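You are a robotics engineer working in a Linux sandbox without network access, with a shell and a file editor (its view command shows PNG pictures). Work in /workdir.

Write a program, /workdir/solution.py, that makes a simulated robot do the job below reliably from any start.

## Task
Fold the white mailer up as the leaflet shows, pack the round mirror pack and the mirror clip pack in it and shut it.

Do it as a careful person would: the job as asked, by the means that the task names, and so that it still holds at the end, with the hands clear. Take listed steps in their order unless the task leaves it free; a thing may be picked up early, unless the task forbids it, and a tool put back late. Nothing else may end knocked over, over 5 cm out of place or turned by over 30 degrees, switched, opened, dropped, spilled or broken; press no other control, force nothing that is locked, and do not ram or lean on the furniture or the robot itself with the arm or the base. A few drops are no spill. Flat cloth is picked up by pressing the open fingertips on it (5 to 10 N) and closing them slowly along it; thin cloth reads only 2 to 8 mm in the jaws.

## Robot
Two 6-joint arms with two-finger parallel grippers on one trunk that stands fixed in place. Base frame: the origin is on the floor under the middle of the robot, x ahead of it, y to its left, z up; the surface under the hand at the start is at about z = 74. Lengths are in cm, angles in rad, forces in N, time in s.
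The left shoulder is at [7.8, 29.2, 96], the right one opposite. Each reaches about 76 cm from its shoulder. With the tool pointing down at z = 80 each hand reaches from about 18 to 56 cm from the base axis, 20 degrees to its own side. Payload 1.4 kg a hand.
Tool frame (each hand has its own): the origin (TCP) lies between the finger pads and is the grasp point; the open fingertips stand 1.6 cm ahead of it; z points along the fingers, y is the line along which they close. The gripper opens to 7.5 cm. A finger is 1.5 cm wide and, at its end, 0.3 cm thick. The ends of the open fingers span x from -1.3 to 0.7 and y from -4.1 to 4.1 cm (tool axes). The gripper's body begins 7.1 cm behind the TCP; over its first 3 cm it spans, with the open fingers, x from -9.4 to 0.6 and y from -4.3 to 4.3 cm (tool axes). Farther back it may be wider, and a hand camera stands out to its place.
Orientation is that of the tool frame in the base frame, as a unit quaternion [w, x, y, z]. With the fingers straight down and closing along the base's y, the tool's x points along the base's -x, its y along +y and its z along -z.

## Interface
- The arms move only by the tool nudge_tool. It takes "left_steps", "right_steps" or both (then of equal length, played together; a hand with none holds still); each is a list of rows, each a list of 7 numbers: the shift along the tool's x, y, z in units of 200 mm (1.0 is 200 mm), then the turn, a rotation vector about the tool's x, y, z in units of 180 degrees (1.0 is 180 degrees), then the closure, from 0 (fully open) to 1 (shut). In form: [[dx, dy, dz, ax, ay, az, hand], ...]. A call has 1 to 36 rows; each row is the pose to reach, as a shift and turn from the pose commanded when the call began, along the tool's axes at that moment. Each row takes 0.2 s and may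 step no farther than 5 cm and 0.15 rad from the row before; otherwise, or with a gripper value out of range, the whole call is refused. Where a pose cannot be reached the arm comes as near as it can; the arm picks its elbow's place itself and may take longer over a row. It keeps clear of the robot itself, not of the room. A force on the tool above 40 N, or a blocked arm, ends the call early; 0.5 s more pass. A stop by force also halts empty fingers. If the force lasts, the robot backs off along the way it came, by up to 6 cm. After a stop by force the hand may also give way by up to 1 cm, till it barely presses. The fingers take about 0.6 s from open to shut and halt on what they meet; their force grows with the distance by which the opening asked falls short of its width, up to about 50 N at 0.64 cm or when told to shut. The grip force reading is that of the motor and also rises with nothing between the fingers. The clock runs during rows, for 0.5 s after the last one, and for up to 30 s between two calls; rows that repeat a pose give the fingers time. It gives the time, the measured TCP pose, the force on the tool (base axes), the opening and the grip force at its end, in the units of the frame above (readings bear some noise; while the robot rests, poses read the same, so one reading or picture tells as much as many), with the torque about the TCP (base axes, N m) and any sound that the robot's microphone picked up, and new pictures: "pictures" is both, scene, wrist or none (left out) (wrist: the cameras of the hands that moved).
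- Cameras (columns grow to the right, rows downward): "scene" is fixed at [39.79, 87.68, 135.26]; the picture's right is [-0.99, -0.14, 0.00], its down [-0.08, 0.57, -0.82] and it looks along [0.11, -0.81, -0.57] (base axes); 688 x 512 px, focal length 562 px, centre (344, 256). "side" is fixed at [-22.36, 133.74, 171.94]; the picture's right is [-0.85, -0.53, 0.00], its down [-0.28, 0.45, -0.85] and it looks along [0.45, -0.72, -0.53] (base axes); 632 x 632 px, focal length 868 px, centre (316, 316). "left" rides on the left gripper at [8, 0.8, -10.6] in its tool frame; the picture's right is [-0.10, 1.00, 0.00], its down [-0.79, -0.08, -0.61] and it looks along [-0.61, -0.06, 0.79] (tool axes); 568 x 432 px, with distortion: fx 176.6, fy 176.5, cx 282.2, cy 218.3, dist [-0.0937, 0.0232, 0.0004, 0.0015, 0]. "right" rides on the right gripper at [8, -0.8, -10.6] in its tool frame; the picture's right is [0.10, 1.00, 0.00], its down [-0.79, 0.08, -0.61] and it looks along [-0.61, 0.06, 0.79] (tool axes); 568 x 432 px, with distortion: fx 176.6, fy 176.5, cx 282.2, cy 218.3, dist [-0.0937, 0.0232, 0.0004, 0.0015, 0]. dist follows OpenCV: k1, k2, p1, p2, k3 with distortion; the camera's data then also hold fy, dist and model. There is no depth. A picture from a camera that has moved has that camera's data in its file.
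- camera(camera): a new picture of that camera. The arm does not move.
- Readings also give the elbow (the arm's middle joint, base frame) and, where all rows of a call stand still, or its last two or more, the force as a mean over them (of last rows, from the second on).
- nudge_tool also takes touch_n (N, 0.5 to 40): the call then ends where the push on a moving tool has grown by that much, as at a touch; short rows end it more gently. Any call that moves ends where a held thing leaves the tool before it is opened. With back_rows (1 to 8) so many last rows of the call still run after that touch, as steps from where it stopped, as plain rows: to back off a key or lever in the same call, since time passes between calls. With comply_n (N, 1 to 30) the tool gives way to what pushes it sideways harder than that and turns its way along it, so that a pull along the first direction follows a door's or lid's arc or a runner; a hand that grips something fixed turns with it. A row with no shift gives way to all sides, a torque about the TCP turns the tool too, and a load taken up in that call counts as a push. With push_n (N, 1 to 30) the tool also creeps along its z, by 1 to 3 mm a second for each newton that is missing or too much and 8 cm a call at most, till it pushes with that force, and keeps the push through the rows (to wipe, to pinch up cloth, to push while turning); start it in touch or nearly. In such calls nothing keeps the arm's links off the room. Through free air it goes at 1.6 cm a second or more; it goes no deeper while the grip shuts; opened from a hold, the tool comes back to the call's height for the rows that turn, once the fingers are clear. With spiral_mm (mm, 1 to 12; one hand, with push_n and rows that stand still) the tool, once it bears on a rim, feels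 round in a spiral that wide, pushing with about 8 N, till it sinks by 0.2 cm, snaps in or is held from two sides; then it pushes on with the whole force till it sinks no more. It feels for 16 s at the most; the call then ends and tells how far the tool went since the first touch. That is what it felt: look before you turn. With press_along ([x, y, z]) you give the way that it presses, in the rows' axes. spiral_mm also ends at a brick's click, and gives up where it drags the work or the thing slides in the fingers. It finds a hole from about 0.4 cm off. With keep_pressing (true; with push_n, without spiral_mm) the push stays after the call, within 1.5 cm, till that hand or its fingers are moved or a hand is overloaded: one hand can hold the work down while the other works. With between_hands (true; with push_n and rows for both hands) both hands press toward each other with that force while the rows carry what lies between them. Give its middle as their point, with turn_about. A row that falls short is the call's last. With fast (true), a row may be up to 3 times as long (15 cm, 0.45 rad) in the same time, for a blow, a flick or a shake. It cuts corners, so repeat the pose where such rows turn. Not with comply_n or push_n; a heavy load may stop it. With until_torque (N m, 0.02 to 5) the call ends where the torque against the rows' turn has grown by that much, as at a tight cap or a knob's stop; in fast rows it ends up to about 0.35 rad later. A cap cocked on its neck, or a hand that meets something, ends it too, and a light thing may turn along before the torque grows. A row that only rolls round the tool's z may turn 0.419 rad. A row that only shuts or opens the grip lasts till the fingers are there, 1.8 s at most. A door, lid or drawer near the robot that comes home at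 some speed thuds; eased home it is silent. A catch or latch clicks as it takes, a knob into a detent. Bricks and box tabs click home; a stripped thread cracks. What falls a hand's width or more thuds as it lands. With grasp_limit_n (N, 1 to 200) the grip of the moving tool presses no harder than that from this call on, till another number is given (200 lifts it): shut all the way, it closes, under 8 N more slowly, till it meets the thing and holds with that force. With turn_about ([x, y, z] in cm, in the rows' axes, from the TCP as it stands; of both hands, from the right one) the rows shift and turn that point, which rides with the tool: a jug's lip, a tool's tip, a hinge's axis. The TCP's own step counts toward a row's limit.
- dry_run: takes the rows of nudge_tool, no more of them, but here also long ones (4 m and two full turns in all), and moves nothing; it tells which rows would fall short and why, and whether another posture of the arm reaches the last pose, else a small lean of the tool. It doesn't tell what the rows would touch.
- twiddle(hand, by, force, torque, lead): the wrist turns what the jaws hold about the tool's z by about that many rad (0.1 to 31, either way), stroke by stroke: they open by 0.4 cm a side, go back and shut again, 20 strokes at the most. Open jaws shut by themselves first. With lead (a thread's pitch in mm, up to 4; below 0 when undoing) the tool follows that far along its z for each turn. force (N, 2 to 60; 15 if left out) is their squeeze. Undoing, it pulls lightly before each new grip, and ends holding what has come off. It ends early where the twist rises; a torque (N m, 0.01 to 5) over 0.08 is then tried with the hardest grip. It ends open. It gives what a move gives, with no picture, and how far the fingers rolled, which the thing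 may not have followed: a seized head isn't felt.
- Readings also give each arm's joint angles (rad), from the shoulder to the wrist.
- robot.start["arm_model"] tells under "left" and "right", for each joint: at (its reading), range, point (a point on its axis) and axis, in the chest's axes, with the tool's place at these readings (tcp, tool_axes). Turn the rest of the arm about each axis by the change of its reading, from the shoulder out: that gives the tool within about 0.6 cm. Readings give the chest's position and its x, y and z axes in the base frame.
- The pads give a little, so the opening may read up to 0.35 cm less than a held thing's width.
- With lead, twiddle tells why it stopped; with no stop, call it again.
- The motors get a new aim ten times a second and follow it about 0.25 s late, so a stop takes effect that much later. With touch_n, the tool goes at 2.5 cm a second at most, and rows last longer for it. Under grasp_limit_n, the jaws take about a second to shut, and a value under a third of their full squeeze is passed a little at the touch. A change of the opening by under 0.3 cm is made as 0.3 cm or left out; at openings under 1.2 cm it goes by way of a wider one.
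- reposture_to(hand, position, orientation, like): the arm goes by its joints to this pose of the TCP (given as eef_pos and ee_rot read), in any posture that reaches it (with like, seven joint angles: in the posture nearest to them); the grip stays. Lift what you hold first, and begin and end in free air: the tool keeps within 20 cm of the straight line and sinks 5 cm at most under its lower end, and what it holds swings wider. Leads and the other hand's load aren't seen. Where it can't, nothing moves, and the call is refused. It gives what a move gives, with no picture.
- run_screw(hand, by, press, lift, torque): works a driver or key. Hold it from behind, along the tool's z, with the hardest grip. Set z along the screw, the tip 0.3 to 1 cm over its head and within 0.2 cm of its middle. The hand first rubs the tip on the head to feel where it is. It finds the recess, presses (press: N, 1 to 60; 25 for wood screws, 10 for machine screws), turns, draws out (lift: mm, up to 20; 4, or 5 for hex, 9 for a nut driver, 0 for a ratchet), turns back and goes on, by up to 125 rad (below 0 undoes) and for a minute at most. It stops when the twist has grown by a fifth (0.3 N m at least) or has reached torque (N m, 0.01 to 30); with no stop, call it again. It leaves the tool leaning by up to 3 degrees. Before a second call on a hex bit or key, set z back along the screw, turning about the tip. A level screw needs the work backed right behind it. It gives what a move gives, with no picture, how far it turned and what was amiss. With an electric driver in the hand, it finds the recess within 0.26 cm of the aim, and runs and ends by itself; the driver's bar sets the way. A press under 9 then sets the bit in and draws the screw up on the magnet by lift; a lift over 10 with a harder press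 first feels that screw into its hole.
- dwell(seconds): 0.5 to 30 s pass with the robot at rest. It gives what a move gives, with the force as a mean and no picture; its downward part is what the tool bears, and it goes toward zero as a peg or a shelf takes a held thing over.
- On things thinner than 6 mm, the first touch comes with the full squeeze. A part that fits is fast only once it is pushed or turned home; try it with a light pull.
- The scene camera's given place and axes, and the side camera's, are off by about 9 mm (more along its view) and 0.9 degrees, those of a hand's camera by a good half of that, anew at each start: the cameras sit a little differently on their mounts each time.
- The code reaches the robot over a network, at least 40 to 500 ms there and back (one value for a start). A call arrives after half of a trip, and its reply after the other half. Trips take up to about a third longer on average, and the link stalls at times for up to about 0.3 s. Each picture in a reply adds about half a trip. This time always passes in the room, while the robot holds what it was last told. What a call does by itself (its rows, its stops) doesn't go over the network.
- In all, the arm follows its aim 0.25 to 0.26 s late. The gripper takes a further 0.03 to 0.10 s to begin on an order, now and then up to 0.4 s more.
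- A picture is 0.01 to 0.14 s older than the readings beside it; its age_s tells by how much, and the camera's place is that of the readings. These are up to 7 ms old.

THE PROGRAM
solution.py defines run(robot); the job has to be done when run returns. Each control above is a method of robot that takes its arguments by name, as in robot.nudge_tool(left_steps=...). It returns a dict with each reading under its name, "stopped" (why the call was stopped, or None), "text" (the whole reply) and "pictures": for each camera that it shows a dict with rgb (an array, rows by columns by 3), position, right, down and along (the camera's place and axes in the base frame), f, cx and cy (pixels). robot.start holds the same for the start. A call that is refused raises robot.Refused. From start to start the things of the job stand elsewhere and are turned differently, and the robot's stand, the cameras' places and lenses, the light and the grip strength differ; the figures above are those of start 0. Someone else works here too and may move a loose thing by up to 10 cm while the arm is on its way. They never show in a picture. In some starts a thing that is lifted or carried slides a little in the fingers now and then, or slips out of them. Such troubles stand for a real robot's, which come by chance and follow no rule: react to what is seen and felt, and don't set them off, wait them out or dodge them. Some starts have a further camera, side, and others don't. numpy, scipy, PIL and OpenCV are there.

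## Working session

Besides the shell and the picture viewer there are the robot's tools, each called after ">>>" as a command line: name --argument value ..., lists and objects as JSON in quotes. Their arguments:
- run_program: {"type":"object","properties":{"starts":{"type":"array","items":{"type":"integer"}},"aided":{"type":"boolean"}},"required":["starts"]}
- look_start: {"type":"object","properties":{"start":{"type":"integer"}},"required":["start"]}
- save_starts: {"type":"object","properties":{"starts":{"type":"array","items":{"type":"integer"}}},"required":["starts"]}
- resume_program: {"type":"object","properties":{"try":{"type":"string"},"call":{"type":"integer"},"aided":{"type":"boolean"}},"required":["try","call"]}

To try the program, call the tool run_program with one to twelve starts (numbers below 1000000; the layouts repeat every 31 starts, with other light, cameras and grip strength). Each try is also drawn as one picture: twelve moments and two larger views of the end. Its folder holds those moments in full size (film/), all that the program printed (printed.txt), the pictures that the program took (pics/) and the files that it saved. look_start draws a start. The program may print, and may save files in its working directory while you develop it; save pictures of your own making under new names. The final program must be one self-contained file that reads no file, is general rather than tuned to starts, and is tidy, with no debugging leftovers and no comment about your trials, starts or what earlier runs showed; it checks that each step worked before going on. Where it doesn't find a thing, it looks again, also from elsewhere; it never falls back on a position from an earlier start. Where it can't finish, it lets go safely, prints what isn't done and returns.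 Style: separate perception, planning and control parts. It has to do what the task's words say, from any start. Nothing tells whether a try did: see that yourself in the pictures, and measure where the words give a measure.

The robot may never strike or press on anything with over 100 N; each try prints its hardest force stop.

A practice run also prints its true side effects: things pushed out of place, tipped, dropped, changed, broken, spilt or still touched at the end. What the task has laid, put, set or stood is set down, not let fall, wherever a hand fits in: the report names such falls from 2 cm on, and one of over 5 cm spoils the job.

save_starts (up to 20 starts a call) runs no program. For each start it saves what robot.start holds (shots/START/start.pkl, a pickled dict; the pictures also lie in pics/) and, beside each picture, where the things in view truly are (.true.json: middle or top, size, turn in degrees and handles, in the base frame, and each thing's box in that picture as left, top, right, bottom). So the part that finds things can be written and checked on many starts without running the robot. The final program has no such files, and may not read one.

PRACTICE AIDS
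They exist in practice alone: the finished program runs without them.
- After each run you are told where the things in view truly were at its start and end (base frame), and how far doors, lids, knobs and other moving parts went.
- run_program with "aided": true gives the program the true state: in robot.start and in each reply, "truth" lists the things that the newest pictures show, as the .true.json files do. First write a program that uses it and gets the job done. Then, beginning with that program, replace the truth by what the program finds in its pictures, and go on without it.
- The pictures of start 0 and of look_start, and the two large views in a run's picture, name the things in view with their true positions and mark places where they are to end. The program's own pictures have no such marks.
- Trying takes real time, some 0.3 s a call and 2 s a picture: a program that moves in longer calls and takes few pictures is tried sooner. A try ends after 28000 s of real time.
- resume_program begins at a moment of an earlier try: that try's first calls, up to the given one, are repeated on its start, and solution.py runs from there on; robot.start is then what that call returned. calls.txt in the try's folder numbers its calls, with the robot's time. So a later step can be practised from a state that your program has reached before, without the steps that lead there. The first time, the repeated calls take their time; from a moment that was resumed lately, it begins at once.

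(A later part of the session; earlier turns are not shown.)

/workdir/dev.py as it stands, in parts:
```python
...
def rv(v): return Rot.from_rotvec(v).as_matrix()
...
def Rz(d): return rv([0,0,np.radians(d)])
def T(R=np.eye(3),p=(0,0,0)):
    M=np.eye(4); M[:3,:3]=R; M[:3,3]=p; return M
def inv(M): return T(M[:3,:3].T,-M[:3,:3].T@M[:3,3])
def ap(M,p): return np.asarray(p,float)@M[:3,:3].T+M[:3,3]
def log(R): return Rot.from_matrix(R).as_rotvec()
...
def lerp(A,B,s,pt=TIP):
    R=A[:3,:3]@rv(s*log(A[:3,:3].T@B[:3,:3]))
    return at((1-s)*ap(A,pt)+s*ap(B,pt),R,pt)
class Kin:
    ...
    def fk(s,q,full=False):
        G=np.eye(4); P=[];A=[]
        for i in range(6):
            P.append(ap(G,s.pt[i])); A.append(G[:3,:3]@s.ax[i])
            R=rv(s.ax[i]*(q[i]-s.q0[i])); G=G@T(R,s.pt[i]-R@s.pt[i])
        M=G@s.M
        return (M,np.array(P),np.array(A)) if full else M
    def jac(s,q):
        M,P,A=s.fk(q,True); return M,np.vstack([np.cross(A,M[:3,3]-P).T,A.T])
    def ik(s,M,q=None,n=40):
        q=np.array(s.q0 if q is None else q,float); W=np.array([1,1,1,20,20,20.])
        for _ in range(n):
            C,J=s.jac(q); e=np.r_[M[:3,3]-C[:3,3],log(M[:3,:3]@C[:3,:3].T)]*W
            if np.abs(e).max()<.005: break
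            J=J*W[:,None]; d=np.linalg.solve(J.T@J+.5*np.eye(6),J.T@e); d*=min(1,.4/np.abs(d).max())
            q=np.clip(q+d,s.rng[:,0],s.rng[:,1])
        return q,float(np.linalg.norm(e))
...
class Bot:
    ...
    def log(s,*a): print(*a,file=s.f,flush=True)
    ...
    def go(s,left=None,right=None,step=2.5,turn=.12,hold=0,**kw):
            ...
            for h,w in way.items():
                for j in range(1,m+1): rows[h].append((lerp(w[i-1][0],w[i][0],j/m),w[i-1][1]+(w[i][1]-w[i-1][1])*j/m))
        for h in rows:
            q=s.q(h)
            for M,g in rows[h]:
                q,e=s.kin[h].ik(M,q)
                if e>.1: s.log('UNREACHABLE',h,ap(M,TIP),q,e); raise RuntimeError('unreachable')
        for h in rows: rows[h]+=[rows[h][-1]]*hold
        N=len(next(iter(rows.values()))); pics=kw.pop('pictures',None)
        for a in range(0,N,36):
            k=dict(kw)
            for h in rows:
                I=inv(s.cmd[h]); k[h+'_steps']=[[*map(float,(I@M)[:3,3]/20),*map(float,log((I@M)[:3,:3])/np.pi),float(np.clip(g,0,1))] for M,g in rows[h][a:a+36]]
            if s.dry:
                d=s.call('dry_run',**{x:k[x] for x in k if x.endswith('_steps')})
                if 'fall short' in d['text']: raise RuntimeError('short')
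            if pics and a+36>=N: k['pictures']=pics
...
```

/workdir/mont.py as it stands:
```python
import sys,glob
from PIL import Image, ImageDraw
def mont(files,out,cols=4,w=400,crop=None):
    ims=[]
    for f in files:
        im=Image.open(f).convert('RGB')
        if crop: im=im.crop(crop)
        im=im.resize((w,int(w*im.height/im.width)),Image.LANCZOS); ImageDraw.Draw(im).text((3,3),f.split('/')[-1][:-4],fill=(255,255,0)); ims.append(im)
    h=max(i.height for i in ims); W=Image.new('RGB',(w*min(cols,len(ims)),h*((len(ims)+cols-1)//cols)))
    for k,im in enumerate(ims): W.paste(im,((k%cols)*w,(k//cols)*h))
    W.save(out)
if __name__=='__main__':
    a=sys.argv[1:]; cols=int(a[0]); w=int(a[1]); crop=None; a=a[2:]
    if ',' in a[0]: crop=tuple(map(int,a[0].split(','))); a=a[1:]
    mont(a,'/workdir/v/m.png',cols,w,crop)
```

```bash
cd /workdir; cat > ident.py <<'EOF'
from dev import *
import sys
from scipy.optimize import least_squares
np.set_printoptions(precision=4)
for run in sys.argv[1:]:
  hist,kin=pickle.load(open(f'runs/{run}/hist.pkl','rb'))
  for h in H:
    K=kin[h]; pq=None; D=[]
    for n,d in hist:
        cmd,meas,q,F,Tq=d[h]
        qm,_=K.ik(meas,q)
        if pq is not None and np.abs(cmd-pc).max()>1e-3:
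            path=[];qq=pq
            for u in np.linspace(0,1,21): qq,_=K.ik(lerp(pc,cmd,u),qq); path.append(qq)
            M,P,A=K.fk(qm,True); r=lambda i,j:np.linalg.norm((P[j]-P[i])[:2])/100
            D.append((pq,np.array(path),qm,r(1,3),r(2,3),F,Tq))
        pq=qm; pc=cmd
    def sim(x,j):
        o=[]
        for q0,path,qm,r1,r2,F,Tq in D:
            g={1:r1,2:r2}.get(j,0); lag=x[0]+x[2]*g; b=x[1]+x[3]*g; q=q0[j]
            for c in path[:,j]: q=min(max(q,c-b-lag),c-b+lag)
            o.append(q-qm[j])
        return np.array(o)
    print(run,h)
    for j in range(6):
        f=least_squares(lambda x:np.r_[sim(x,j),x[2:]*1e-3],[.01,0,0,0],loss='soft_l1',f_scale=.002); r=sim(f.x,j)
        print(' ',j,f.x,'res %.4f med %.4f'%(r.std(),np.median(np.abs(r))))
    A=[];y=[]
    for q0,path,qm,r1,r2,F,Tq in D:
        M,J=K.jac(qm); J[:3]/=100; A.append(-np.linalg.inv(J.T)[:3]*(path[-1]-qm)); y.append(F)
    A=np.vstack(A);y=np.concatenate(y); k=np.linalg.lstsq(A,y,rcond=None)[0]; print('  kp full',k,(A@k-y).std(),y.std())
    A=[];y=[]
    for q0,path,qm,r1,r2,F,Tq in D:
        M,J=K.jac(qm); J[:3]/=100; A.append(-np.linalg.pinv(J[:3].T)*(path[-1]-qm)); y.append(F)
    A=np.vstack(A);y=np.concatenate(y); k=np.linalg.lstsq(A,y,rcond=None)[0]; print('  kp pinv',k,(A@k-y).std(),y.std())
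EOF
python3 ident.py 006_start25 006_start22
```

```text
006_start25 left
  0 [0.0069 0.0016 0.     0.    ] res 0.0030 med 0.0021
  1 [-0.0007  0.      0.071  -0.0055] res 0.0042 med 0.0027
  2 [-0.0112  0.002   0.1206 -0.0159] res 0.0043 med 0.0025
  3 [ 0.0128 -0.0024  0.      0.    ] res 0.0055 med 0.0029
  4 [0.0128 0.0028 0.     0.    ] res 0.0032 med 0.0016
  5 [0.0121 0.0005 0.     0.    ] res 0.0055 med 0.0018
  kp full [29.2882 34.7356 32.401   2.5904 -4.7088  2.1653] 0.9372546708288783 2.460941231730605
  kp pinv [ 46.0411  17.7715 122.112    1.6164   3.2891  19.7496] 1.2761246839639682 2.460941231730605
006_start25 right
  0 [0.0072 0.     0.     0.    ] res 0.0024 med 0.0016
  1 [ 0.0115  0.0088  0.0358 -0.0314] res 0.0042 med 0.0023
  2 [-0.0236  0.0068  0.175  -0.0216] res 0.0084 med 0.0029
  3 [ 0.0163 -0.0024  0.      0.    ] res 0.0050 med 0.0026
  4 [ 0.0137 -0.0023  0.      0.    ] res 0.0028 med 0.0013
  5 [ 0.0129 -0.0011  0.      0.    ] res 0.0038 med 0.0018
  kp full [34.0367 47.8298 -3.2035 13.7836 17.8028 -0.988 ] 1.7960495049037508 4.204810529904967
  kp pinv [ 25.4888  13.641  162.7422 -10.0726  24.0325 267.2179] 2.441450817959682 4.204810529904967
006_start22 left
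  0 [0.0056 0.0008 0.     0.    ] res 0.0023 med 0.0014
  1 [ 0.0087 -0.002   0.0368 -0.005 ] res 0.0033 med 0.0021
  2 [ 0.0071  0.0066  0.0488 -0.0373] res 0.0032 med 0.0019
  3 [ 0.0141 -0.0024  0.      0.    ] res 0.0058 med 0.0031
  4 [0.014  0.0004 0.     0.    ] res 0.0036 med 0.0020
  5 [ 0.0121 -0.0008  0.      0.    ] res 0.0057 med 0.0022
  kp full [29.5141 33.9835 30.7383  1.2821  8.5813  2.5078] 0.6421775098858455 2.6742848481208745
  kp pinv [ 16.3551  15.2784 122.7572   7.5326 -18.1716  15.4312] 1.1590198280183381 2.6742848481208745
006_start22 right
  0 [0.0074 0.0009 0.     0.    ] res 0.0017 med 0.0012
  1 [ 0.0061 -0.0126  0.0468  0.0249] res 0.0082 med 0.0016
  2 [-0.0107  0.0527  0.1111 -0.2403] res 0.0139 med 0.0028
  3 [0.0143 0.0006 0.     0.    ] res 0.0077 med 0.0041
  4 [0.0128 0.0013 0.     0.    ] res 0.0027 med 0.0019
  5 [0.0112 0.0003 0.     0.    ] res 0.0049 med 0.0016
  kp full [ 36.5328  33.0737  -2.4579 -29.3856   4.5704   8.1511] 3.1761180616733475 4.030290063187595
  kp pinv [ 37.7716  26.9592 120.0277 -11.3075   4.5326  72.597 ] 2.770602068528726 4.030290063187595
```

```bash
cd /workdir
cat > vis.py <<'EOF'
from dev import *
import cv2
from scipy.ndimage import map_coordinates
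from scipy.optimize import least_squares
def campose(p): return T(Rot.from_matrix(np.array([p['right'],p['down'],p['along']]).T).as_matrix(),p['position'])
def proj(p,X):
    x=X[...,0]/X[...,2]; y=X[...,1]/X[...,2]
    if 'dist' in p:
        k1,k2,p1,p2,k3=p['dist']; r=x*x+y*y; f=1+k1*r+k2*r*r+k3*r**3
        x,y=x*f+2*p1*x*y+p2*(r+2*x*x),y*f+p1*(r+2*y*y)+2*p2*x*y
    return np.stack([p['f']*x+p['cx'],p.get('fy',p['f'])*y+p['cy']],-1)
def rectify(p,CB,x=(-16,35),y=(-27,27),s=20,z=.3):
    gx,gy=np.meshgrid(np.arange(x[0],x[1],1/s),np.arange(y[1],y[0],-1/s))
    uv=proj(p,ap(CB,np.stack([gx,gy,gx*0+z],-1))).astype(np.float32)
    return cv2.remap(p['rgb'],uv[...,0],uv[...,1],cv2.INTER_CUBIC)
def chroma(rgb):
    f=cv2.GaussianBlur(rgb.astype(np.float32),(0,0),.7); return np.log((f[...,0]+3)/(f[...,2]+3))
EOF
cat > t.py <<'EOF'
from vis import *
st=pickle.load(open('shots/15/start.pkl','rb')); p=st['pictures']['scene']
B=T(Rz(11),[38,7.3,74])
# hand-picked crease crossings in the doubled picture
px=np.array([[707,657],[919,704],[977,497],[1029,722],[608,630],[440,583],[541,430],[1065,513]])/2-.25
X=np.array([[6.65,10.7,.3],[-6.65,10.7,.3],[-6.65,-10.7,.3],[-13.3,10.5,.3],[13.37,10.1,.3],[26.32,9.7,.3],[26.32,-9.7,.3],[-13.3,-10.5,.3]])
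C0=inv(campose(p))@B
f=least_squares(lambda v:(proj(p,ap(C0@T(rv(v[:3]),v[3:]),X))-px).ravel(),np.zeros(6)); print(f.x,f.fun)
im=rectify(p,C0@T(rv(f.x[:3]),f.x[3:]),x=(-15,35),y=(-2,27),s=30)
for x in range(-15,35):
    cv2.line(im,((x+15)*30,0),((x+15)*30,im.shape[0] if x%5==0 else 12),(0,0,255),1); cv2.putText(im,str(x),((x+15)*30-6,25),0,.35,(0,0,0))
for y in range(-2,27):
    cv2.line(im,(0,(27-y)*30),(im.shape[1] if y%5==0 else 12,(27-y)*30),(0,0,255),1); cv2.putText(im,str(y),(14,(27-y)*30+4),0,.35,(0,0,0))
Image.fromarray(im).save('v/a.png')
EOF
python3 t.py
```

```text
[-0.02  0.01  0.02  0.41 -1.29  1.54] [ 0.8  -0.22 -0.67 -1.14 -1.95 -0.39 -0.01  0.65  2.1  -0.54 -3.11  1.64  2.1  -0.76  0.87  0.75]
```

View /workdir/v/a.png

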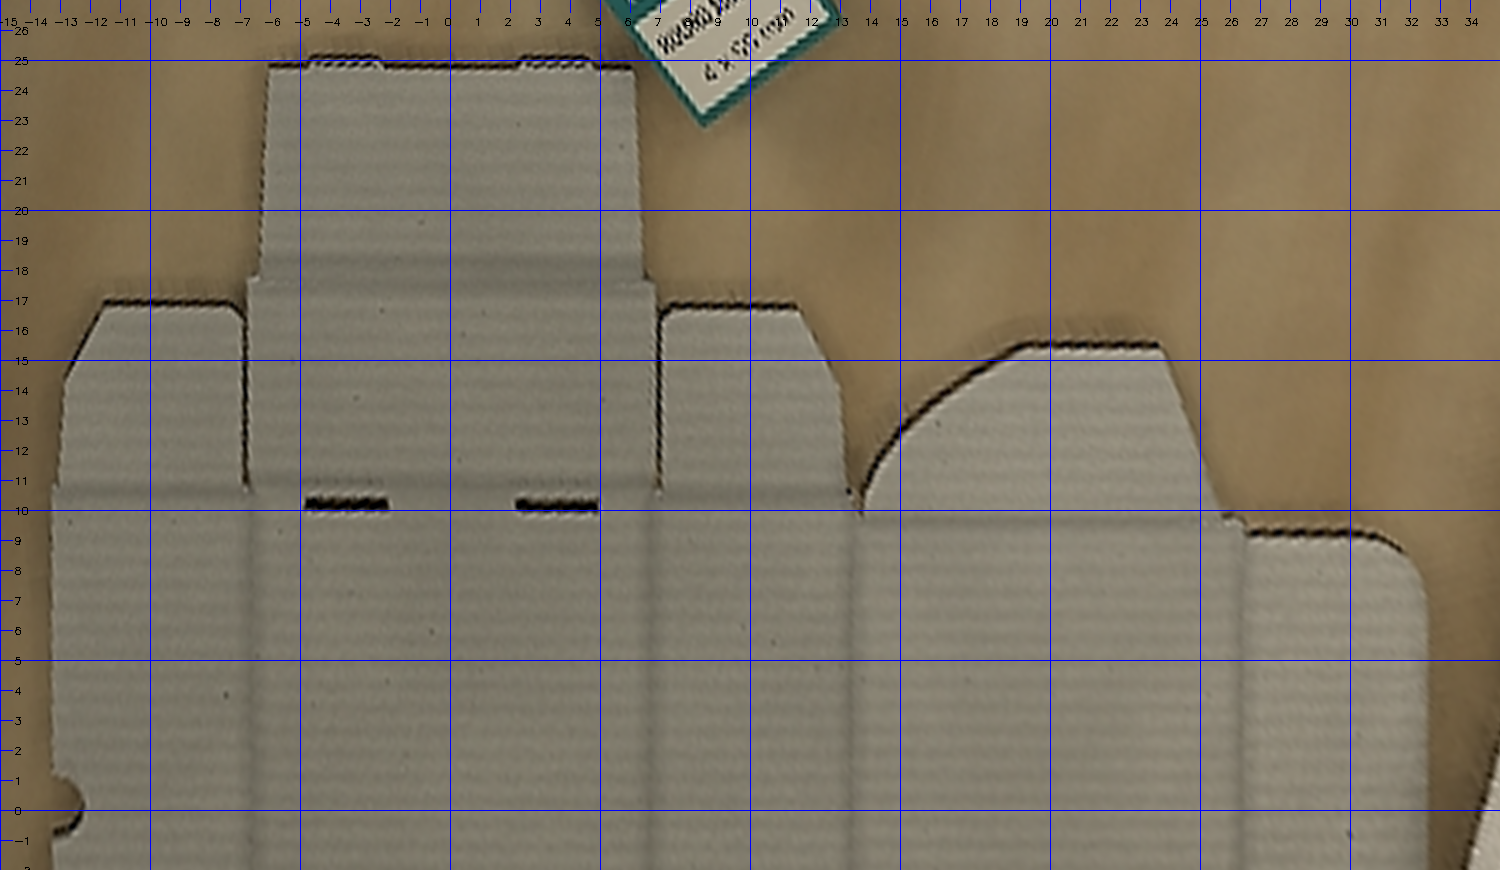

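```bash
cd /workdir; cat >> vis.py <<'EOF'
HALF=[(-12.3,0),(-12.6,.7),(-13.3,1.0),(-13.3,10.5),(-13.05,10.55),(-12.85,14.2),(-11.5,16.65),(-7.4,16.65),(-6.75,16.6),(-6.75,17.55),(-6.35,17.7),(-6.1,24.65),(-4.7,24.65),(-4.5,25),(-2.5,25),(-2.3,24.65),
 (2.3,24.65),(2.5,25),(4.5,25),(4.7,24.65),(6.1,24.65),(6.35,17.7),(6.75,17.55),(6.75,16.6),(7.4,16.65),(11.5,16.65),(12.85,14.2),(13.05,10.55),(13.75,9.9),(14.2,11.3),(15.2,12.6),(17,14.1),(19,15.35),(23.7,15.35),(25.75,9.72),(26.32,9.7),(26.4,9.1),(30.4,9.1),(31.8,8.4),(32.5,7)]
OUT=np.array(HALF+[(x,-y) for x,y in HALF[::-1][:-1]])
def samples(poly,d=.5):
    P=[];N=[];I=[]
    for i,(a,b) in enumerate(zip(poly,np.roll(poly,-1,0))):
        L=np.linalg.norm(b-a)
        if L<1.2: continue
        t=(b-a)/L
        for u in np.linspace(.35,L-.35,max(2,int(L/d))): P.append(a+u*t); N.append([-t[1],t[0]]); I.append(i)
    return np.array(P),np.array(N),np.array(I)
SP,SN,SI=samples(OUT)
def fit_flat(p,CB,ranges=(14,8,4,3,3),mask=None):
    ch=chroma(p['rgb']); gray=cv2.GaussianBlur(p['rgb'].astype(np.float32).mean(2),(0,0),.7)
    for R in ranges:
        eye=inv(CB)[:3,3]; facing=((eye[:2]-SP)*SN).sum(1)>0
        X=np.c_[SP,np.where(facing,.15,.3)]; 
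        u=proj(p,ap(CB,X)); t=proj(p,ap(CB,X+.05*np.c_[SN[:,1],-SN[:,0],0*SN[:,0]]))-u; t/=np.linalg.norm(t,axis=1)[:,None]
        n=np.c_[-t[:,1],t[:,0]]; n*=np.sign(((proj(p,ap(CB,X+.05*np.c_[SN,0*SN[:,0]]))-u)*n).sum(1))[:,None]
        s=np.arange(-R-2,R+2.01,.5); G=u[:,None]+s[None,:,None]*n[:,None]
        v=map_coordinates(ch,[G[...,1],G[...,0]],order=1,cval=np.nan); g=map_coordinates(gray,[G[...,1],G[...,0]],order=1,cval=np.nan)
        d=v[:,6:]-v[:,:-6]; d=d[:,1:-1]; ss=s[4:-4]; okb=(g[:,:-8]>.6*g[:,8:])
        d=np.where(np.isnan(d)|~okb,0,d); k=d.argmax(1); a=np.arange(len(k)); ok=(d[a,k]>.12)&(k>0)&(k<d.shape[1]-1)&(ap(CB,X)[:,2]>2)
        k=np.clip(k,1,d.shape[1]-2); den=d[a,k-1]-2*d[a,k]+d[a,k+1]; off=ss[k]+.5*np.clip(.5*(d[a,k-1]-d[a,k+1])/np.where(den<-1e-6,den,-1),-1,1)
        if mask is not None: ok&=map_coordinates(mask,[u[:,1],u[:,0]],order=0,cval=1)==0
        tg=u+off[:,None]*n
        f=least_squares(lambda w:((proj(p,ap(T(rv(w[:3]),w[3:])@CB,X[ok]))-tg[ok])*n[ok]).sum(1),np.zeros(6),loss='cauchy',f_scale=max(.5,R/5))
        CB=T(rv(f.x[:3]),f.x[3:])@CB
    sc=np.abs(((proj(p,ap(CB,X+.05*np.c_[SN,0*SN[:,0]]))-proj(p,ap(CB,X)))*n).sum(1))/.05
    return CB,ok,f.fun,sc[ok]
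def draw(p,CB):
    im=p['rgb'].copy()
    for u in proj(p,ap(CB,np.c_[SP,SP[:,0]*0+.3])):
        if np.abs(u).max()<2000: cv2.circle(im,(int(round(u[0])),int(round(u[1]))),0,(255,0,0))
    return im
EOF
cat > t.py <<'EOF'
from vis import *
import sys
mask=np.zeros((432,568),np.uint8); mask[185:,150:420]=1
acc={}
for run in ('006_start25','006_start22'):
  out=[]
  for k in range(48):
    d=pickle.load(open(f'runs/{run}/b{k}.pkl','rb')); h='left' if k<24 else 'right'; p=d['pic']
    B=T(Rz(5),[32,9,74]) if '25' in run else T(Rz(-4),[36.6,13,74])
    C=campose(p); CB,ok,res,sc=fit_flat(p,inv(C)@B,ranges=(25,14,8,4,3,3),mask=mask)
    Ct=B@inv(CB); M=d['meas'][h]; Mt=Ct@inv(C)@M
    good=(np.abs(res)<1).sum()
    if k%2==0: print(run,k,good,'%.2f'%np.median(np.abs(res)),'dp',ap(Mt,TIP)-ap(M,TIP),'dr world',np.degrees(log(Mt[:3,:3]@M[:3,:3].T)).round(1),'tool: dp',ap(inv(M)@Mt,TIP)-TIP,np.degrees(log(M[:3,:3].T@Mt[:3,:3])).round(1),d['q'][h].round(1))
    if good>150:
        for i,r,s in zip(SI[ok],res,sc):
            if abs(r)<1.5: acc.setdefault(i,[]).append(-r/s)
    Image.fromarray(draw(p,CB)).save(f'v/f{k}.png'); out.append((h,d['q'][h],M,C,Ct,good,d['cmd'][h]))
  pickle.dump(out,open(f'runs/{run}/fits.pkl','wb'))
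print({(i,tuple(OUT[i].tolist())):round(float(np.median(v)),2) for i,v in sorted(acc.items()) if i<41})
EOF
python3 t.py | cut -c7-; python3 mont.py 3 568 v/f{0,5,10,24,30,40}.png
```

```text
art25 0 80 0.10 dp [-0.29 -0.74 -0.09] dr world [ 0.3 -0.  -1.8] tool: dp [0.73 0.24 0.21] [-0.4 -0.1  1.8] [-0.1  0.1  2.5  0.4  1.4  1.4]
art25 2 139 0.12 dp [-0.48  0.07 -0.08] dr world [ 0.6 -0.3 -1.6] tool: dp [0.49 0.05 0.08] [-0.7  0.2  1.6] [0.2 0.2 2.2 0.7 1.3 0.1]
art25 4 88 0.18 dp [-0.43 -0.03 -0.28] dr world [ 1.3  0.5 -1.4] tool: dp [0.46 0.17 0.14] [-0.8 -0.2  1.8] [0.6 0.3 2.2 0.6 1.9 1.1]
art25 6 148 0.16 dp [-0.3   0.45  0.01] dr world [ 0.7 -0.  -1.3] tool: dp [ 0.54  0.06 -0.02] [-0.5  0.4  1.4] [ 0.4  0.4  1.8  0.9  1.7 -0.4]
art25 8 97 0.16 dp [-0.33  0.1  -0.31] dr world [ 1.3  0.6 -0.9] tool: dp [0.33 0.24 0.21] [-0.8 -0.4  1.4] [0.7 0.3 2.3 0.6 2.1 1.3]
art25 10 0 nan dp [ 11.71  17.46 -16.16] dr world [64.4 42.7 50.1] tool: dp [-2.28 24.02 11.  ] [-64.7  44.6 -48. ] [ 0.2 -0.2  2.7  0.3  1.3 -0. ]
art25 12 114 0.12 dp [ 0.07  0.62 -0.18] dr world [ 1.8  0.5 -1.1] tool: dp [0.38 0.44 0.28] [-0.8  1.   1.8] [0.9 0.3 2.2 0.5 2.  0.2]
art25 14 91 0.15 dp [-0.47  0.06 -0.11] dr world [ 0.4  0.5 -1.6] tool: dp [0.48 0.04 0.09] [-0.3  0.6  1.6] [0.3 0.4 1.8 0.8 1.5 0.2]
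art25 16 91 0.09 dp [-0.43  0.13 -0.4 ] dr world [ 0.4 -0.3 -1.4] tool: dp [0.39 0.38 0.25] [-0.5  0.5  1.4] [0.2 0.4 1.9 0.7 1.  0.4]
art25 18 157 0.13 dp [-0.16  0.4  -0.14] dr world [ 0.9  0.2 -1.2] tool: dp [0.28 0.28 0.22] [-0.7  0.   1.3] [0.8 0.5 1.7 1.1 1.9 0.6]
art25 20 116 0.07 dp [ 0.08  1.03 -0.63] dr world [ 1.2 -0.8 -0.7] tool: dp [1.2  0.18 0.06] [-0.4  0.8  1.3] [ 0.6 -0.1  2.4  0.3  1.3 -0.7]
art25 22 104 0.27 dp [-0.24  0.49 -0.2 ] dr world [ 1.2  0.  -1.2] tool: dp [0.39 0.41 0.16] [-1.   0.4  1.3] [0.6 0.6 1.5 0.9 1.6 0.3]
art25 24 121 0.31 dp [-0.15  0.04  0.43] dr world [ 1.3 -1.3 -1.7] tool: dp [ 0.15 -0.09 -0.42] [-1.9  0.4  1.5] [0.8 0.4 1.9 0.9 1.5 1.7]
art25 26 135 0.15 dp [-0.26 -0.42  0.2 ] dr world [ 0.6 -0.6 -0.9] tool: dp [ 0.3  -0.32 -0.3 ] [-0.8 -0.8  0.3] [0.8 0.7 1.6 0.7 1.  0.9]
art25 28 139 0.20 dp [-0.38  0.45 -0.07] dr world [ 2.1 -1.2 -1.8] tool: dp [ 0.51  0.21 -0.22] [-1.4  0.4  2.6] [1.  0.8 1.  1.4 2.  1.5]
art25 30 105 0.14 dp [-0.59  0.62 -0.11] dr world [ 2.  -0.6 -1.4] tool: dp [ 0.62  0.48 -0.35] [-1.1  0.2  2.2] [1.1 0.9 0.9 1.4 2.1 1.3]
art25 32 109 0.18 dp [-0.7  -0.22  0.52] dr world [ 1.3 -0.4 -0.4] tool: dp [ 0.47 -0.   -0.77] [-1.2 -0.5  0.6] [0.7 0.3 2.1 0.1 1.5 0.9]
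art25 34 128 0.15 dp [0.09 0.1  0.17] dr world [ 0.7 -0.  -1.7] tool: dp [-0.14  0.04 -0.16] [-0.5 -0.4  1.7] [0.9 0.7 1.2 1.2 1.6 0.4]
art25 36 135 0.19 dp [-0.43  0.32  0.52] dr world [ 1.1 -1.2 -1.4] tool: dp [ 0.53 -0.1  -0.52] [-1.7  0.   1.3] [0.8 0.2 2.  0.8 1.6 1.7]
art25 38 160 0.19 dp [ 0.05 -0.11  0.12] dr world [ 0.9 -1.2 -1.4] tool: dp [ 0.08 -0.07 -0.12] [ 1.1 -1.1  1.3] [ 1.   0.3  1.8  0.9  1.6 -0.4]
art25 40 112 0.20 dp [-0.38 -0.11  0.11] dr world [ 2.6 -0.8 -1.3] tool: dp [ 0.18 -0.33 -0.18] [-2.   1.   1.9] [0.9 0.7 1.3 1.1 1.8 1.6]
art25 42 71 0.12 dp [ 0.05 -0.75  0.21] dr world [ 0.9 -0.9 -0.9] tool: dp [ 0.63 -0.05 -0.45] [ 1.  -1.1  0.4] [ 0.9  0.8  1.3  0.9  1.2 -0.6]
art25 44 116 0.22 dp [-0.32 -0.21  0.31] dr world [ 1.8 -0.7 -1.2] tool: dp [ 0.15 -0.28 -0.38] [-1.9  0.   1.4] [0.8 0.5 1.6 0.9 1.6 1.3]
art25 46 134 0.15 dp [-0.09 -0.06  0.34] dr world [ 1.2 -1.4 -1.5] tool: dp [ 0.08  0.04 -0.34] [ 1.  -1.5  1.5] [ 0.8  0.9  1.   1.2  1.6 -0.4]
art22 0 82 0.12 dp [-0.34 -0.57 -0.14] dr world [-1.6  1.1 -0. ] tool: dp [0.6  0.22 0.23] [-0.6  1.8 -0.4] [-0.2  0.4  2.1  0.6  1.3  1.1]
art22 2 146 0.14 dp [-0.09  0.12 -0.06] dr world [-0.8  1.6  0.4] tool: dp [0.11 0.11 0.03] [ 1.2  1.3 -0.7] [ 0.1  0.4  1.9  0.8  1.3 -0.2]
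art22 4 89 0.21 dp [-0.33  0.56 -0.51] dr world [0.3 2.3 0.2] tool: dp [0.28 0.63 0.46] [-1.1  2.   0.3] [0.4 0.4 2.1 0.4 1.8 0.8]
art22 6 139 0.19 dp [-0.35  0.68 -0.21] dr world [-0.3  1.7  0.5] tool: dp [0.77 0.04 0.18] [ 1.6  0.7 -0.5] [ 0.3  0.5  1.6  0.9  1.6 -0.7]
art22 8 87 0.18 dp [-0.3   0.81 -0.58] dr world [0.1 2.2 0.4] tool: dp [0.18 0.77 0.66] [-1.2  1.9  0.4] [0.5 0.3 2.2 0.4 2.  0.9]
art22 10 107 0.14 dp [-0.1   0.11 -0.34] dr world [-1.4  2.1  0.7] tool: dp [0.23 0.14 0.25] [ 1.8  0.9 -1.6] [-0.1  0.1  2.4  0.5  1.2 -0.5]
art22 12 110 0.16 dp [ 0.25  1.3  -0.6 ] dr world [1.6 2.7 0.3] tool: dp [0.93 0.8  0.77] [1.  2.9 0.6] [ 0.7  0.3  2.2  0.4  1.9 -0.1]
art22 14 94 0.20 dp [-0.32  0.32 -0.17] dr world [-0.8  2.3  0.4] tool: dp [0.39 0.25 0.13] [ 1.3  2.1 -0.6] [ 0.2  0.6  1.5  0.9  1.5 -0.1]
art22 16 91 0.14 dp [-0.05  0.4  -0.27] dr world [-0.8  2.2  0.3] tool: dp [0.04 0.48 0.02] [ 0.9  1.7 -1.3] [0.1 0.7 1.5 1.  1.  0.1]
art22 18 161 0.18 dp [ 0.03  1.15 -0.35] dr world [0.7 2.  0.6] tool: dp [0.49 0.88 0.65] [0.2 2.2 0.2] [0.7 0.4 1.7 1.  1.9 0.2]
art22 20 94 0.11 dp [-0.03  1.02 -0.92] dr world [0.3 2.1 0. ] tool: dp [ 1.35 -0.16  0.23] [ 1.8  0.4 -1.1] [ 0.4  0.1  2.2  0.4  1.1 -1.1]
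art22 22 100 0.33 dp [-0.11  0.94 -0.36] dr world [0.6 2.2 0.6] tool: dp [0.54 0.8  0.29] [ 0.3  2.3 -0.7] [0.5 0.7 1.4 1.  1.5 0.1]
art22 24 117 0.26 dp [-0.8   0.07  0.59] dr world [ 3.  -2.6  1.4] tool: dp [ 0.45 -0.69 -0.56] [-3.5  1.6 -1.7] [0.8 0.5 1.6 0.9 1.5 1.9]
art22 26 61 0.24 dp [-4.6  -0.73  0.67] dr world [ -1.  -26.9   2.5] tool: dp [ 2.48 -3.76 -1.36] [-19.2 -19.   -1.5] [1.  1.3 0.3 1.5 1.7 1.8]
art22 28 113 0.18 dp [-0.94 -0.1   0.97] dr world [ 1.4 -2.5  2.4] tool: dp [ 0.51  0.16 -1.25] [-2.8 -0.9 -2.3] [0.8 0.5 1.9 0.2 1.6 1.1]
art22 30 121 0.12 dp [0.24 0.78 0.24] dr world [ 2.  -1.   1.2] tool: dp [-0.53  0.64 -0.17] [-1.6 -1.6 -1.1] [0.9 1.1 0.5 1.5 1.6 0.5]
art22 32 153 0.28 dp [-0.06  0.99  0.2 ] dr world [ 2.5 -2.1  1.5] tool: dp [-0.93  0.38 -0.12] [ 1.  -3.  -1.6] [ 1.   0.6  1.5  1.   1.6 -0.3]
art22 34 145 0.16 dp [-0.87 -0.27  0.82] dr world [ 3.  -3.1  1.9] tool: dp [ 0.34 -0.94 -0.72] [-2.8  1.7 -3.3] [0.7 0.7 1.6 0.7 1.2 1.9]
art22 36 105 0.15 dp [-0.81 -0.01  0.46] dr world [ 2.9 -2.1  2. ] tool: dp [ 0.6  -0.38 -0.6 ] [-3.7  0.4 -1.7] [0.8 0.5 1.8 0.6 1.6 1.4]
art22 38 69 0.16 dp [-0.03  1.64 -0.25] dr world [ 0.9 -0.2  0.3] tool: dp [-1.41  0.82 -0.3 ] [-0.2 -0.9 -0.1] [ 1.   0.8  1.3  1.2  1.9 -0. ]
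art22 40 110 0.09 dp [-0.25  0.31  0.97] dr world [ 1.7 -3.3  1.9] tool: dp [-0.65  0.25 -0.78] [ 1.9 -2.5 -2.8] [ 0.8  1.1  0.6  1.   1.4 -0.6]
art22 42 88 0.21 dp [-0.89 -0.16  1.29] dr world [ 1.1 -2.4  1.6] tool: dp [ 0.19 -0.01 -1.56] [-2.6 -1.1 -1.2] [0.6 0.6 1.9 0.2 1.7 1. ]
art22 44 81 0.17 dp [-1.28 -0.28  0.12] dr world [ 2.7 -2.   1.7] tool: dp [ 0.33 -1.28 -0.08] [-2.9  1.4 -1.7] [0.8 1.  1.1 1.1 1.6 1.9]
art22 46 114 0.15 dp [-0.35  0.43  0.65] dr world [ 1.9 -1.7  1.9] tool: dp [ 0.06  0.54 -0.66] [-1.9 -2.  -1.6] [0.9 0.7 1.4 0.8 1.7 0.6]
nt64(2), (-13.3, 1.0)): 0.0, (np.int64(4), (-13.05, 10.55)): 0.03, (np.int64(6), (-11.5, 16.65)): 0.02, (np.int64(10), (-6.35, 17.7)): -0.0, (np.int64(11), (-6.1, 24.65)): -0.02, (np.int64(13), (-4.5, 25.0)): -0.15, (np.int64(15), (-2.3, 24.65)): -0.01, (np.int64(17), (2.5, 25.0)): -0.09, (np.int64(19), (4.7, 24.65)): 0.02, (np.int64(20), (6.1, 24.65)): 0.01, (np.int64(24), (7.4, 16.65)): 0.06, (np.int64(25), (11.5, 16.65)): 0.06, (np.int64(26), (12.85, 14.2)): 0.07, (np.int64(37), (30.4, 9.1)): 0.66, (np.int64(38), (31.8, 8.4)): 0.22, (np.int64(39), (32.5, 7.0)): -0.02, (np.int64(40), (32.5, -7.0)): 0.06}
numpy/_core/fromnumeric.py:3860: RuntimeWarning: Mean of empty slice.
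  return _methods._mean(a, axis=axis, dtype=dtype,
numpy/_core/_methods.py:144: RuntimeWarning: invalid value encountered in scalar divide
  ret = ret.dtype.type(ret / rcount)
```

View /workdir/v/m.png

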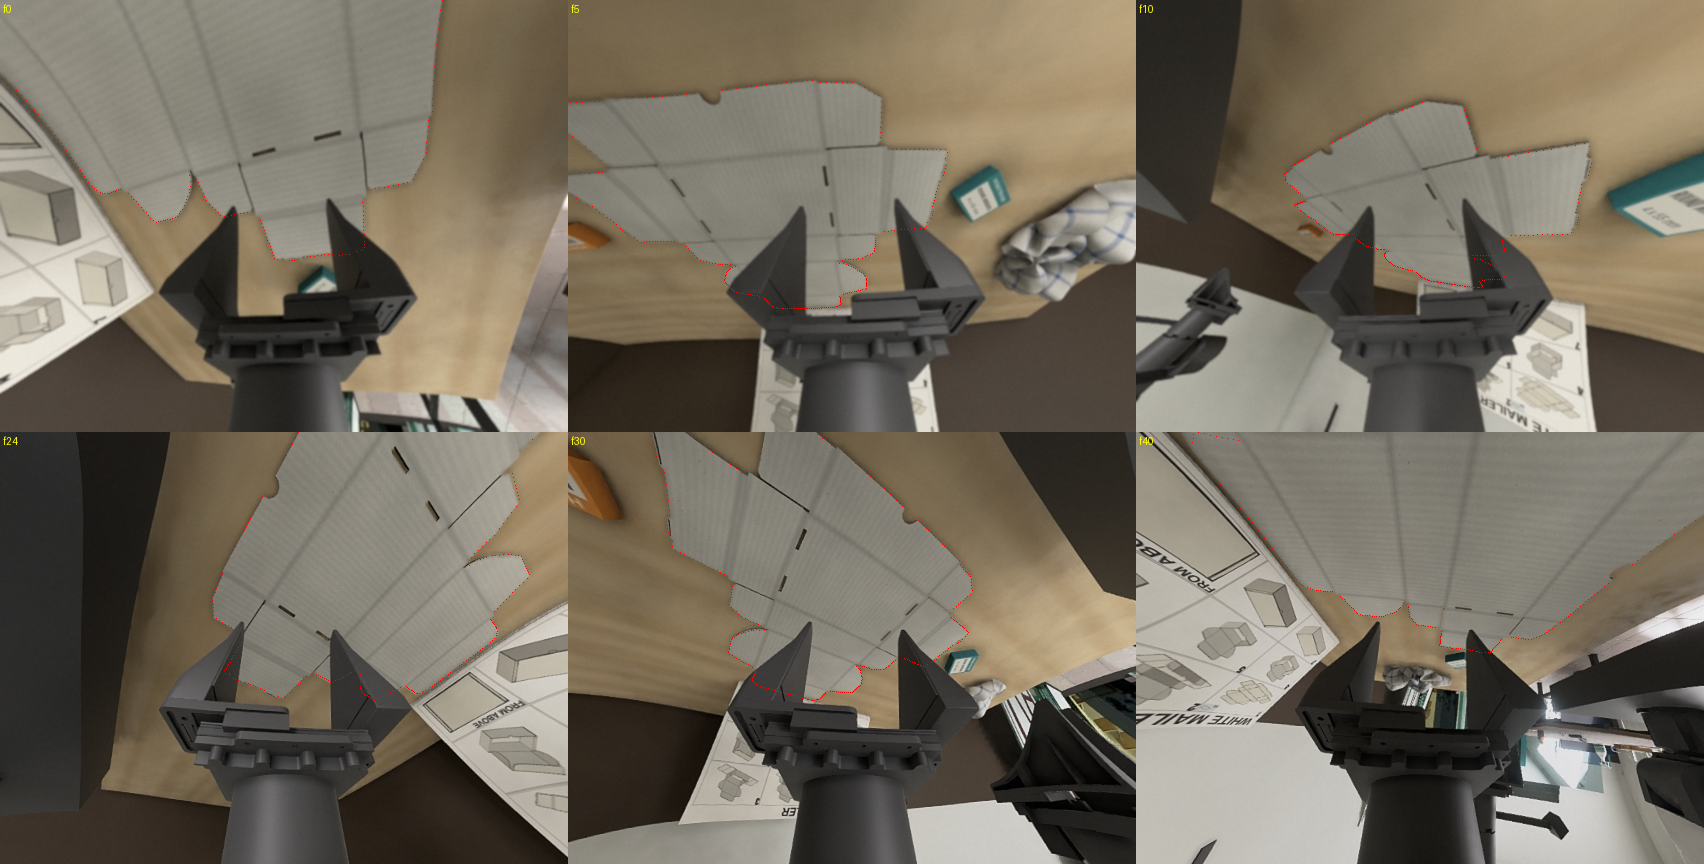

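```bash
cd /workdir; cat > t.py <<'EOF'
from vis import *
np.set_printoptions(precision=3)
for run in ('006_start25','006_start22'):
  hist,kin=pickle.load(open(f'runs/{run}/hist.pkl','rb')); out=pickle.load(open(f'runs/{run}/fits.pkl','rb'))
  for h in H:
    K=kin[h]; D=[]
    for hh,q,M,C,Ct,good,cmd in out:
        if hh!=h or good<75: continue
        qm,_=K.ik(M,q); qc,_=K.ik(cmd,q); _,P,A=K.fk(qm,True)
        c=ap(M,[-4.4,0,-11]); pts=[(P[2]+P[1])/2,(P[2]+P[3])/2,P[4],c]; ms=[1.2,1.2,.8,1.]; first=[1,2,4,5]
        g=np.array([sum(m*9.81*(np.cross(p-P[j],[0,0,-1])@A[j])/100 for p,m,f in zip(pts,ms,first) if f>=j) for j in range(6)])
        D.append((qm,inv(M)@C,Ct,g,np.clip((qc-qm)/.008,-1,1)))
    def res(x,use):
        x=x*use; o=[]
        for q,MC,Ct,g,s in D:
            M=T(rv(x[12:15]),x[15:18])@K.fk(q+x[:6]+x[18:24]*g+x[24:30]*s+x[30:36]*(q-[.6,.5,1.7,.8,1.5,.5]))@T(rv(x[6:9]),x[9:12])
            Mt=Ct@inv(MC); o.append(np.r_[ap(M,TIP)-ap(Mt,TIP),10*log(M[:3,:3]@Mt[:3,:3].T)])
        return np.array(o)
    sig=np.r_[[.03]*6,[.01]*3,[.5]*3,[.002,.002,.01,.2,.2,.1],[.01]*6,[.01]*6,[.02]*6]
    for name,idx in (('off+cam',range(18)),('+flex',range(24)),('+backlash',range(30)),('+scale',range(36))):
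        use=np.zeros(36); use[list(idx)]=1
        f=least_squares(lambda x:np.r_[res(x,use).ravel()/.05,x/sig],np.zeros(36),loss='soft_l1'); r=res(f.x,use)
        print(run,h,len(D),name,np.median(np.abs(r),0)*1.48)
        if name=='+backlash': print('   off',f.x[:6],'cam',f.x[6:12],'base',f.x[12:18],'\n   flex',f.x[18:24],'bl',f.x[24:30])
EOF
python3 t.py
```

```text
006_start25 left 22 off+cam [0.067 0.064 0.103 0.057 0.052 0.029]
006_start25 left 22 +flex [0.052 0.068 0.08  0.057 0.051 0.031]
006_start25 left 22 +backlash [0.03  0.059 0.078 0.06  0.039 0.023]
   off [-0.024 -0.019  0.007 -0.001  0.005 -0.027] cam [-0.003  0.003  0.002  0.355  0.02  -0.151] base [ 0.002 -0.004 -0.022  0.207 -0.039 -0.396] 
   flex [ 0.     0.     0.003 -0.001  0.005 -0.   ] bl [-0.003  0.    -0.001 -0.001 -0.001 -0.001]
006_start25 left 22 +scale [0.027 0.074 0.072 0.069 0.041 0.019]
006_start25 right 23 off+cam [0.124 0.144 0.103 0.047 0.043 0.031]
006_start25 right 23 +flex [0.096 0.134 0.075 0.056 0.02  0.032]
006_start25 right 23 +backlash [0.052 0.162 0.088 0.041 0.029 0.031]
   off [-0.018  0.004  0.    -0.048 -0.008  0.016] cam [ 0.001  0.009  0.002  0.081 -0.233 -0.484] base [-0.    -0.015  0.012  0.274 -0.292 -0.04 ] 
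   flex [-0.     0.001  0.002  0.01   0.001  0.   ] bl [-0.003 -0.002 -0.001 -0.    -0.002 -0.   ]
006_start25 right 23 +scale [0.058 0.115 0.074 0.051 0.031 0.027]
006_start22 left 24 off+cam [0.102 0.09  0.102 0.069 0.026 0.034]
006_start22 left 24 +flex [0.102 0.104 0.094 0.067 0.054 0.032]
006_start22 left 24 +backlash [0.071 0.096 0.1   0.07  0.031 0.033]
   off [-0.029 -0.024  0.01   0.026 -0.016  0.001] cam [-0.     0.006 -0.     0.094  0.127  0.094] base [ 0.    -0.003 -0.024  0.809  0.338 -0.46 ] 
   flex [ 0.     0.     0.003 -0.001  0.003  0.   ] bl [-0.    -0.001 -0.002 -0.002  0.001 -0.002]
006_start22 left 24 +scale [0.047 0.072 0.107 0.07  0.035 0.034]
006_start22 right 22 off+cam [0.102 0.185 0.073 0.047 0.045 0.042]
006_start22 right 22 +flex [0.082 0.203 0.08  0.033 0.033 0.041]
006_start22 right 22 +backlash [0.07  0.083 0.102 0.026 0.04  0.021]
   off [-0.023  0.016  0.003 -0.078 -0.027 -0.04 ] cam [ 0.002  0.007 -0.002 -0.398 -0.351 -0.738] base [-0.002 -0.025  0.006  0.155 -0.112 -0.001] 
   flex [-0.     0.001  0.001  0.007  0.002  0.   ] bl [-0.004 -0.003 -0.004 -0.002 -0.001 -0.   ]
006_start22 right 22 +scale [0.058 0.119 0.066 0.028 0.044 0.022]
```

```bash
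cd /workdir
cat > t.py <<'EOF'
from vis import *
import glob
W=Image.new('RGB',(8*220,4*320))
for s in range(31):
    st=pickle.load(open(f'shots/{s}/start.pkl','rb')); p=st['pictures']['side']
    im=rectify(p,inv(campose(p))@T(p=[0,0,74]),x=(0,110),y=(-70,90),s=2,z=0)
    for x in range(10,110,10): cv2.line(im,(x*2,172),(x*2,188),(255,0,0) if x%50 else (0,255,0),1)
    cv2.putText(im,str(s),(3,14),0,.5,(255,255,0))
    W.paste(Image.fromarray(im),((s%8)*220,(s//8)*320))
W.save('v/a.png')
EOF
python3 t.py
```

```text
(no output)
```

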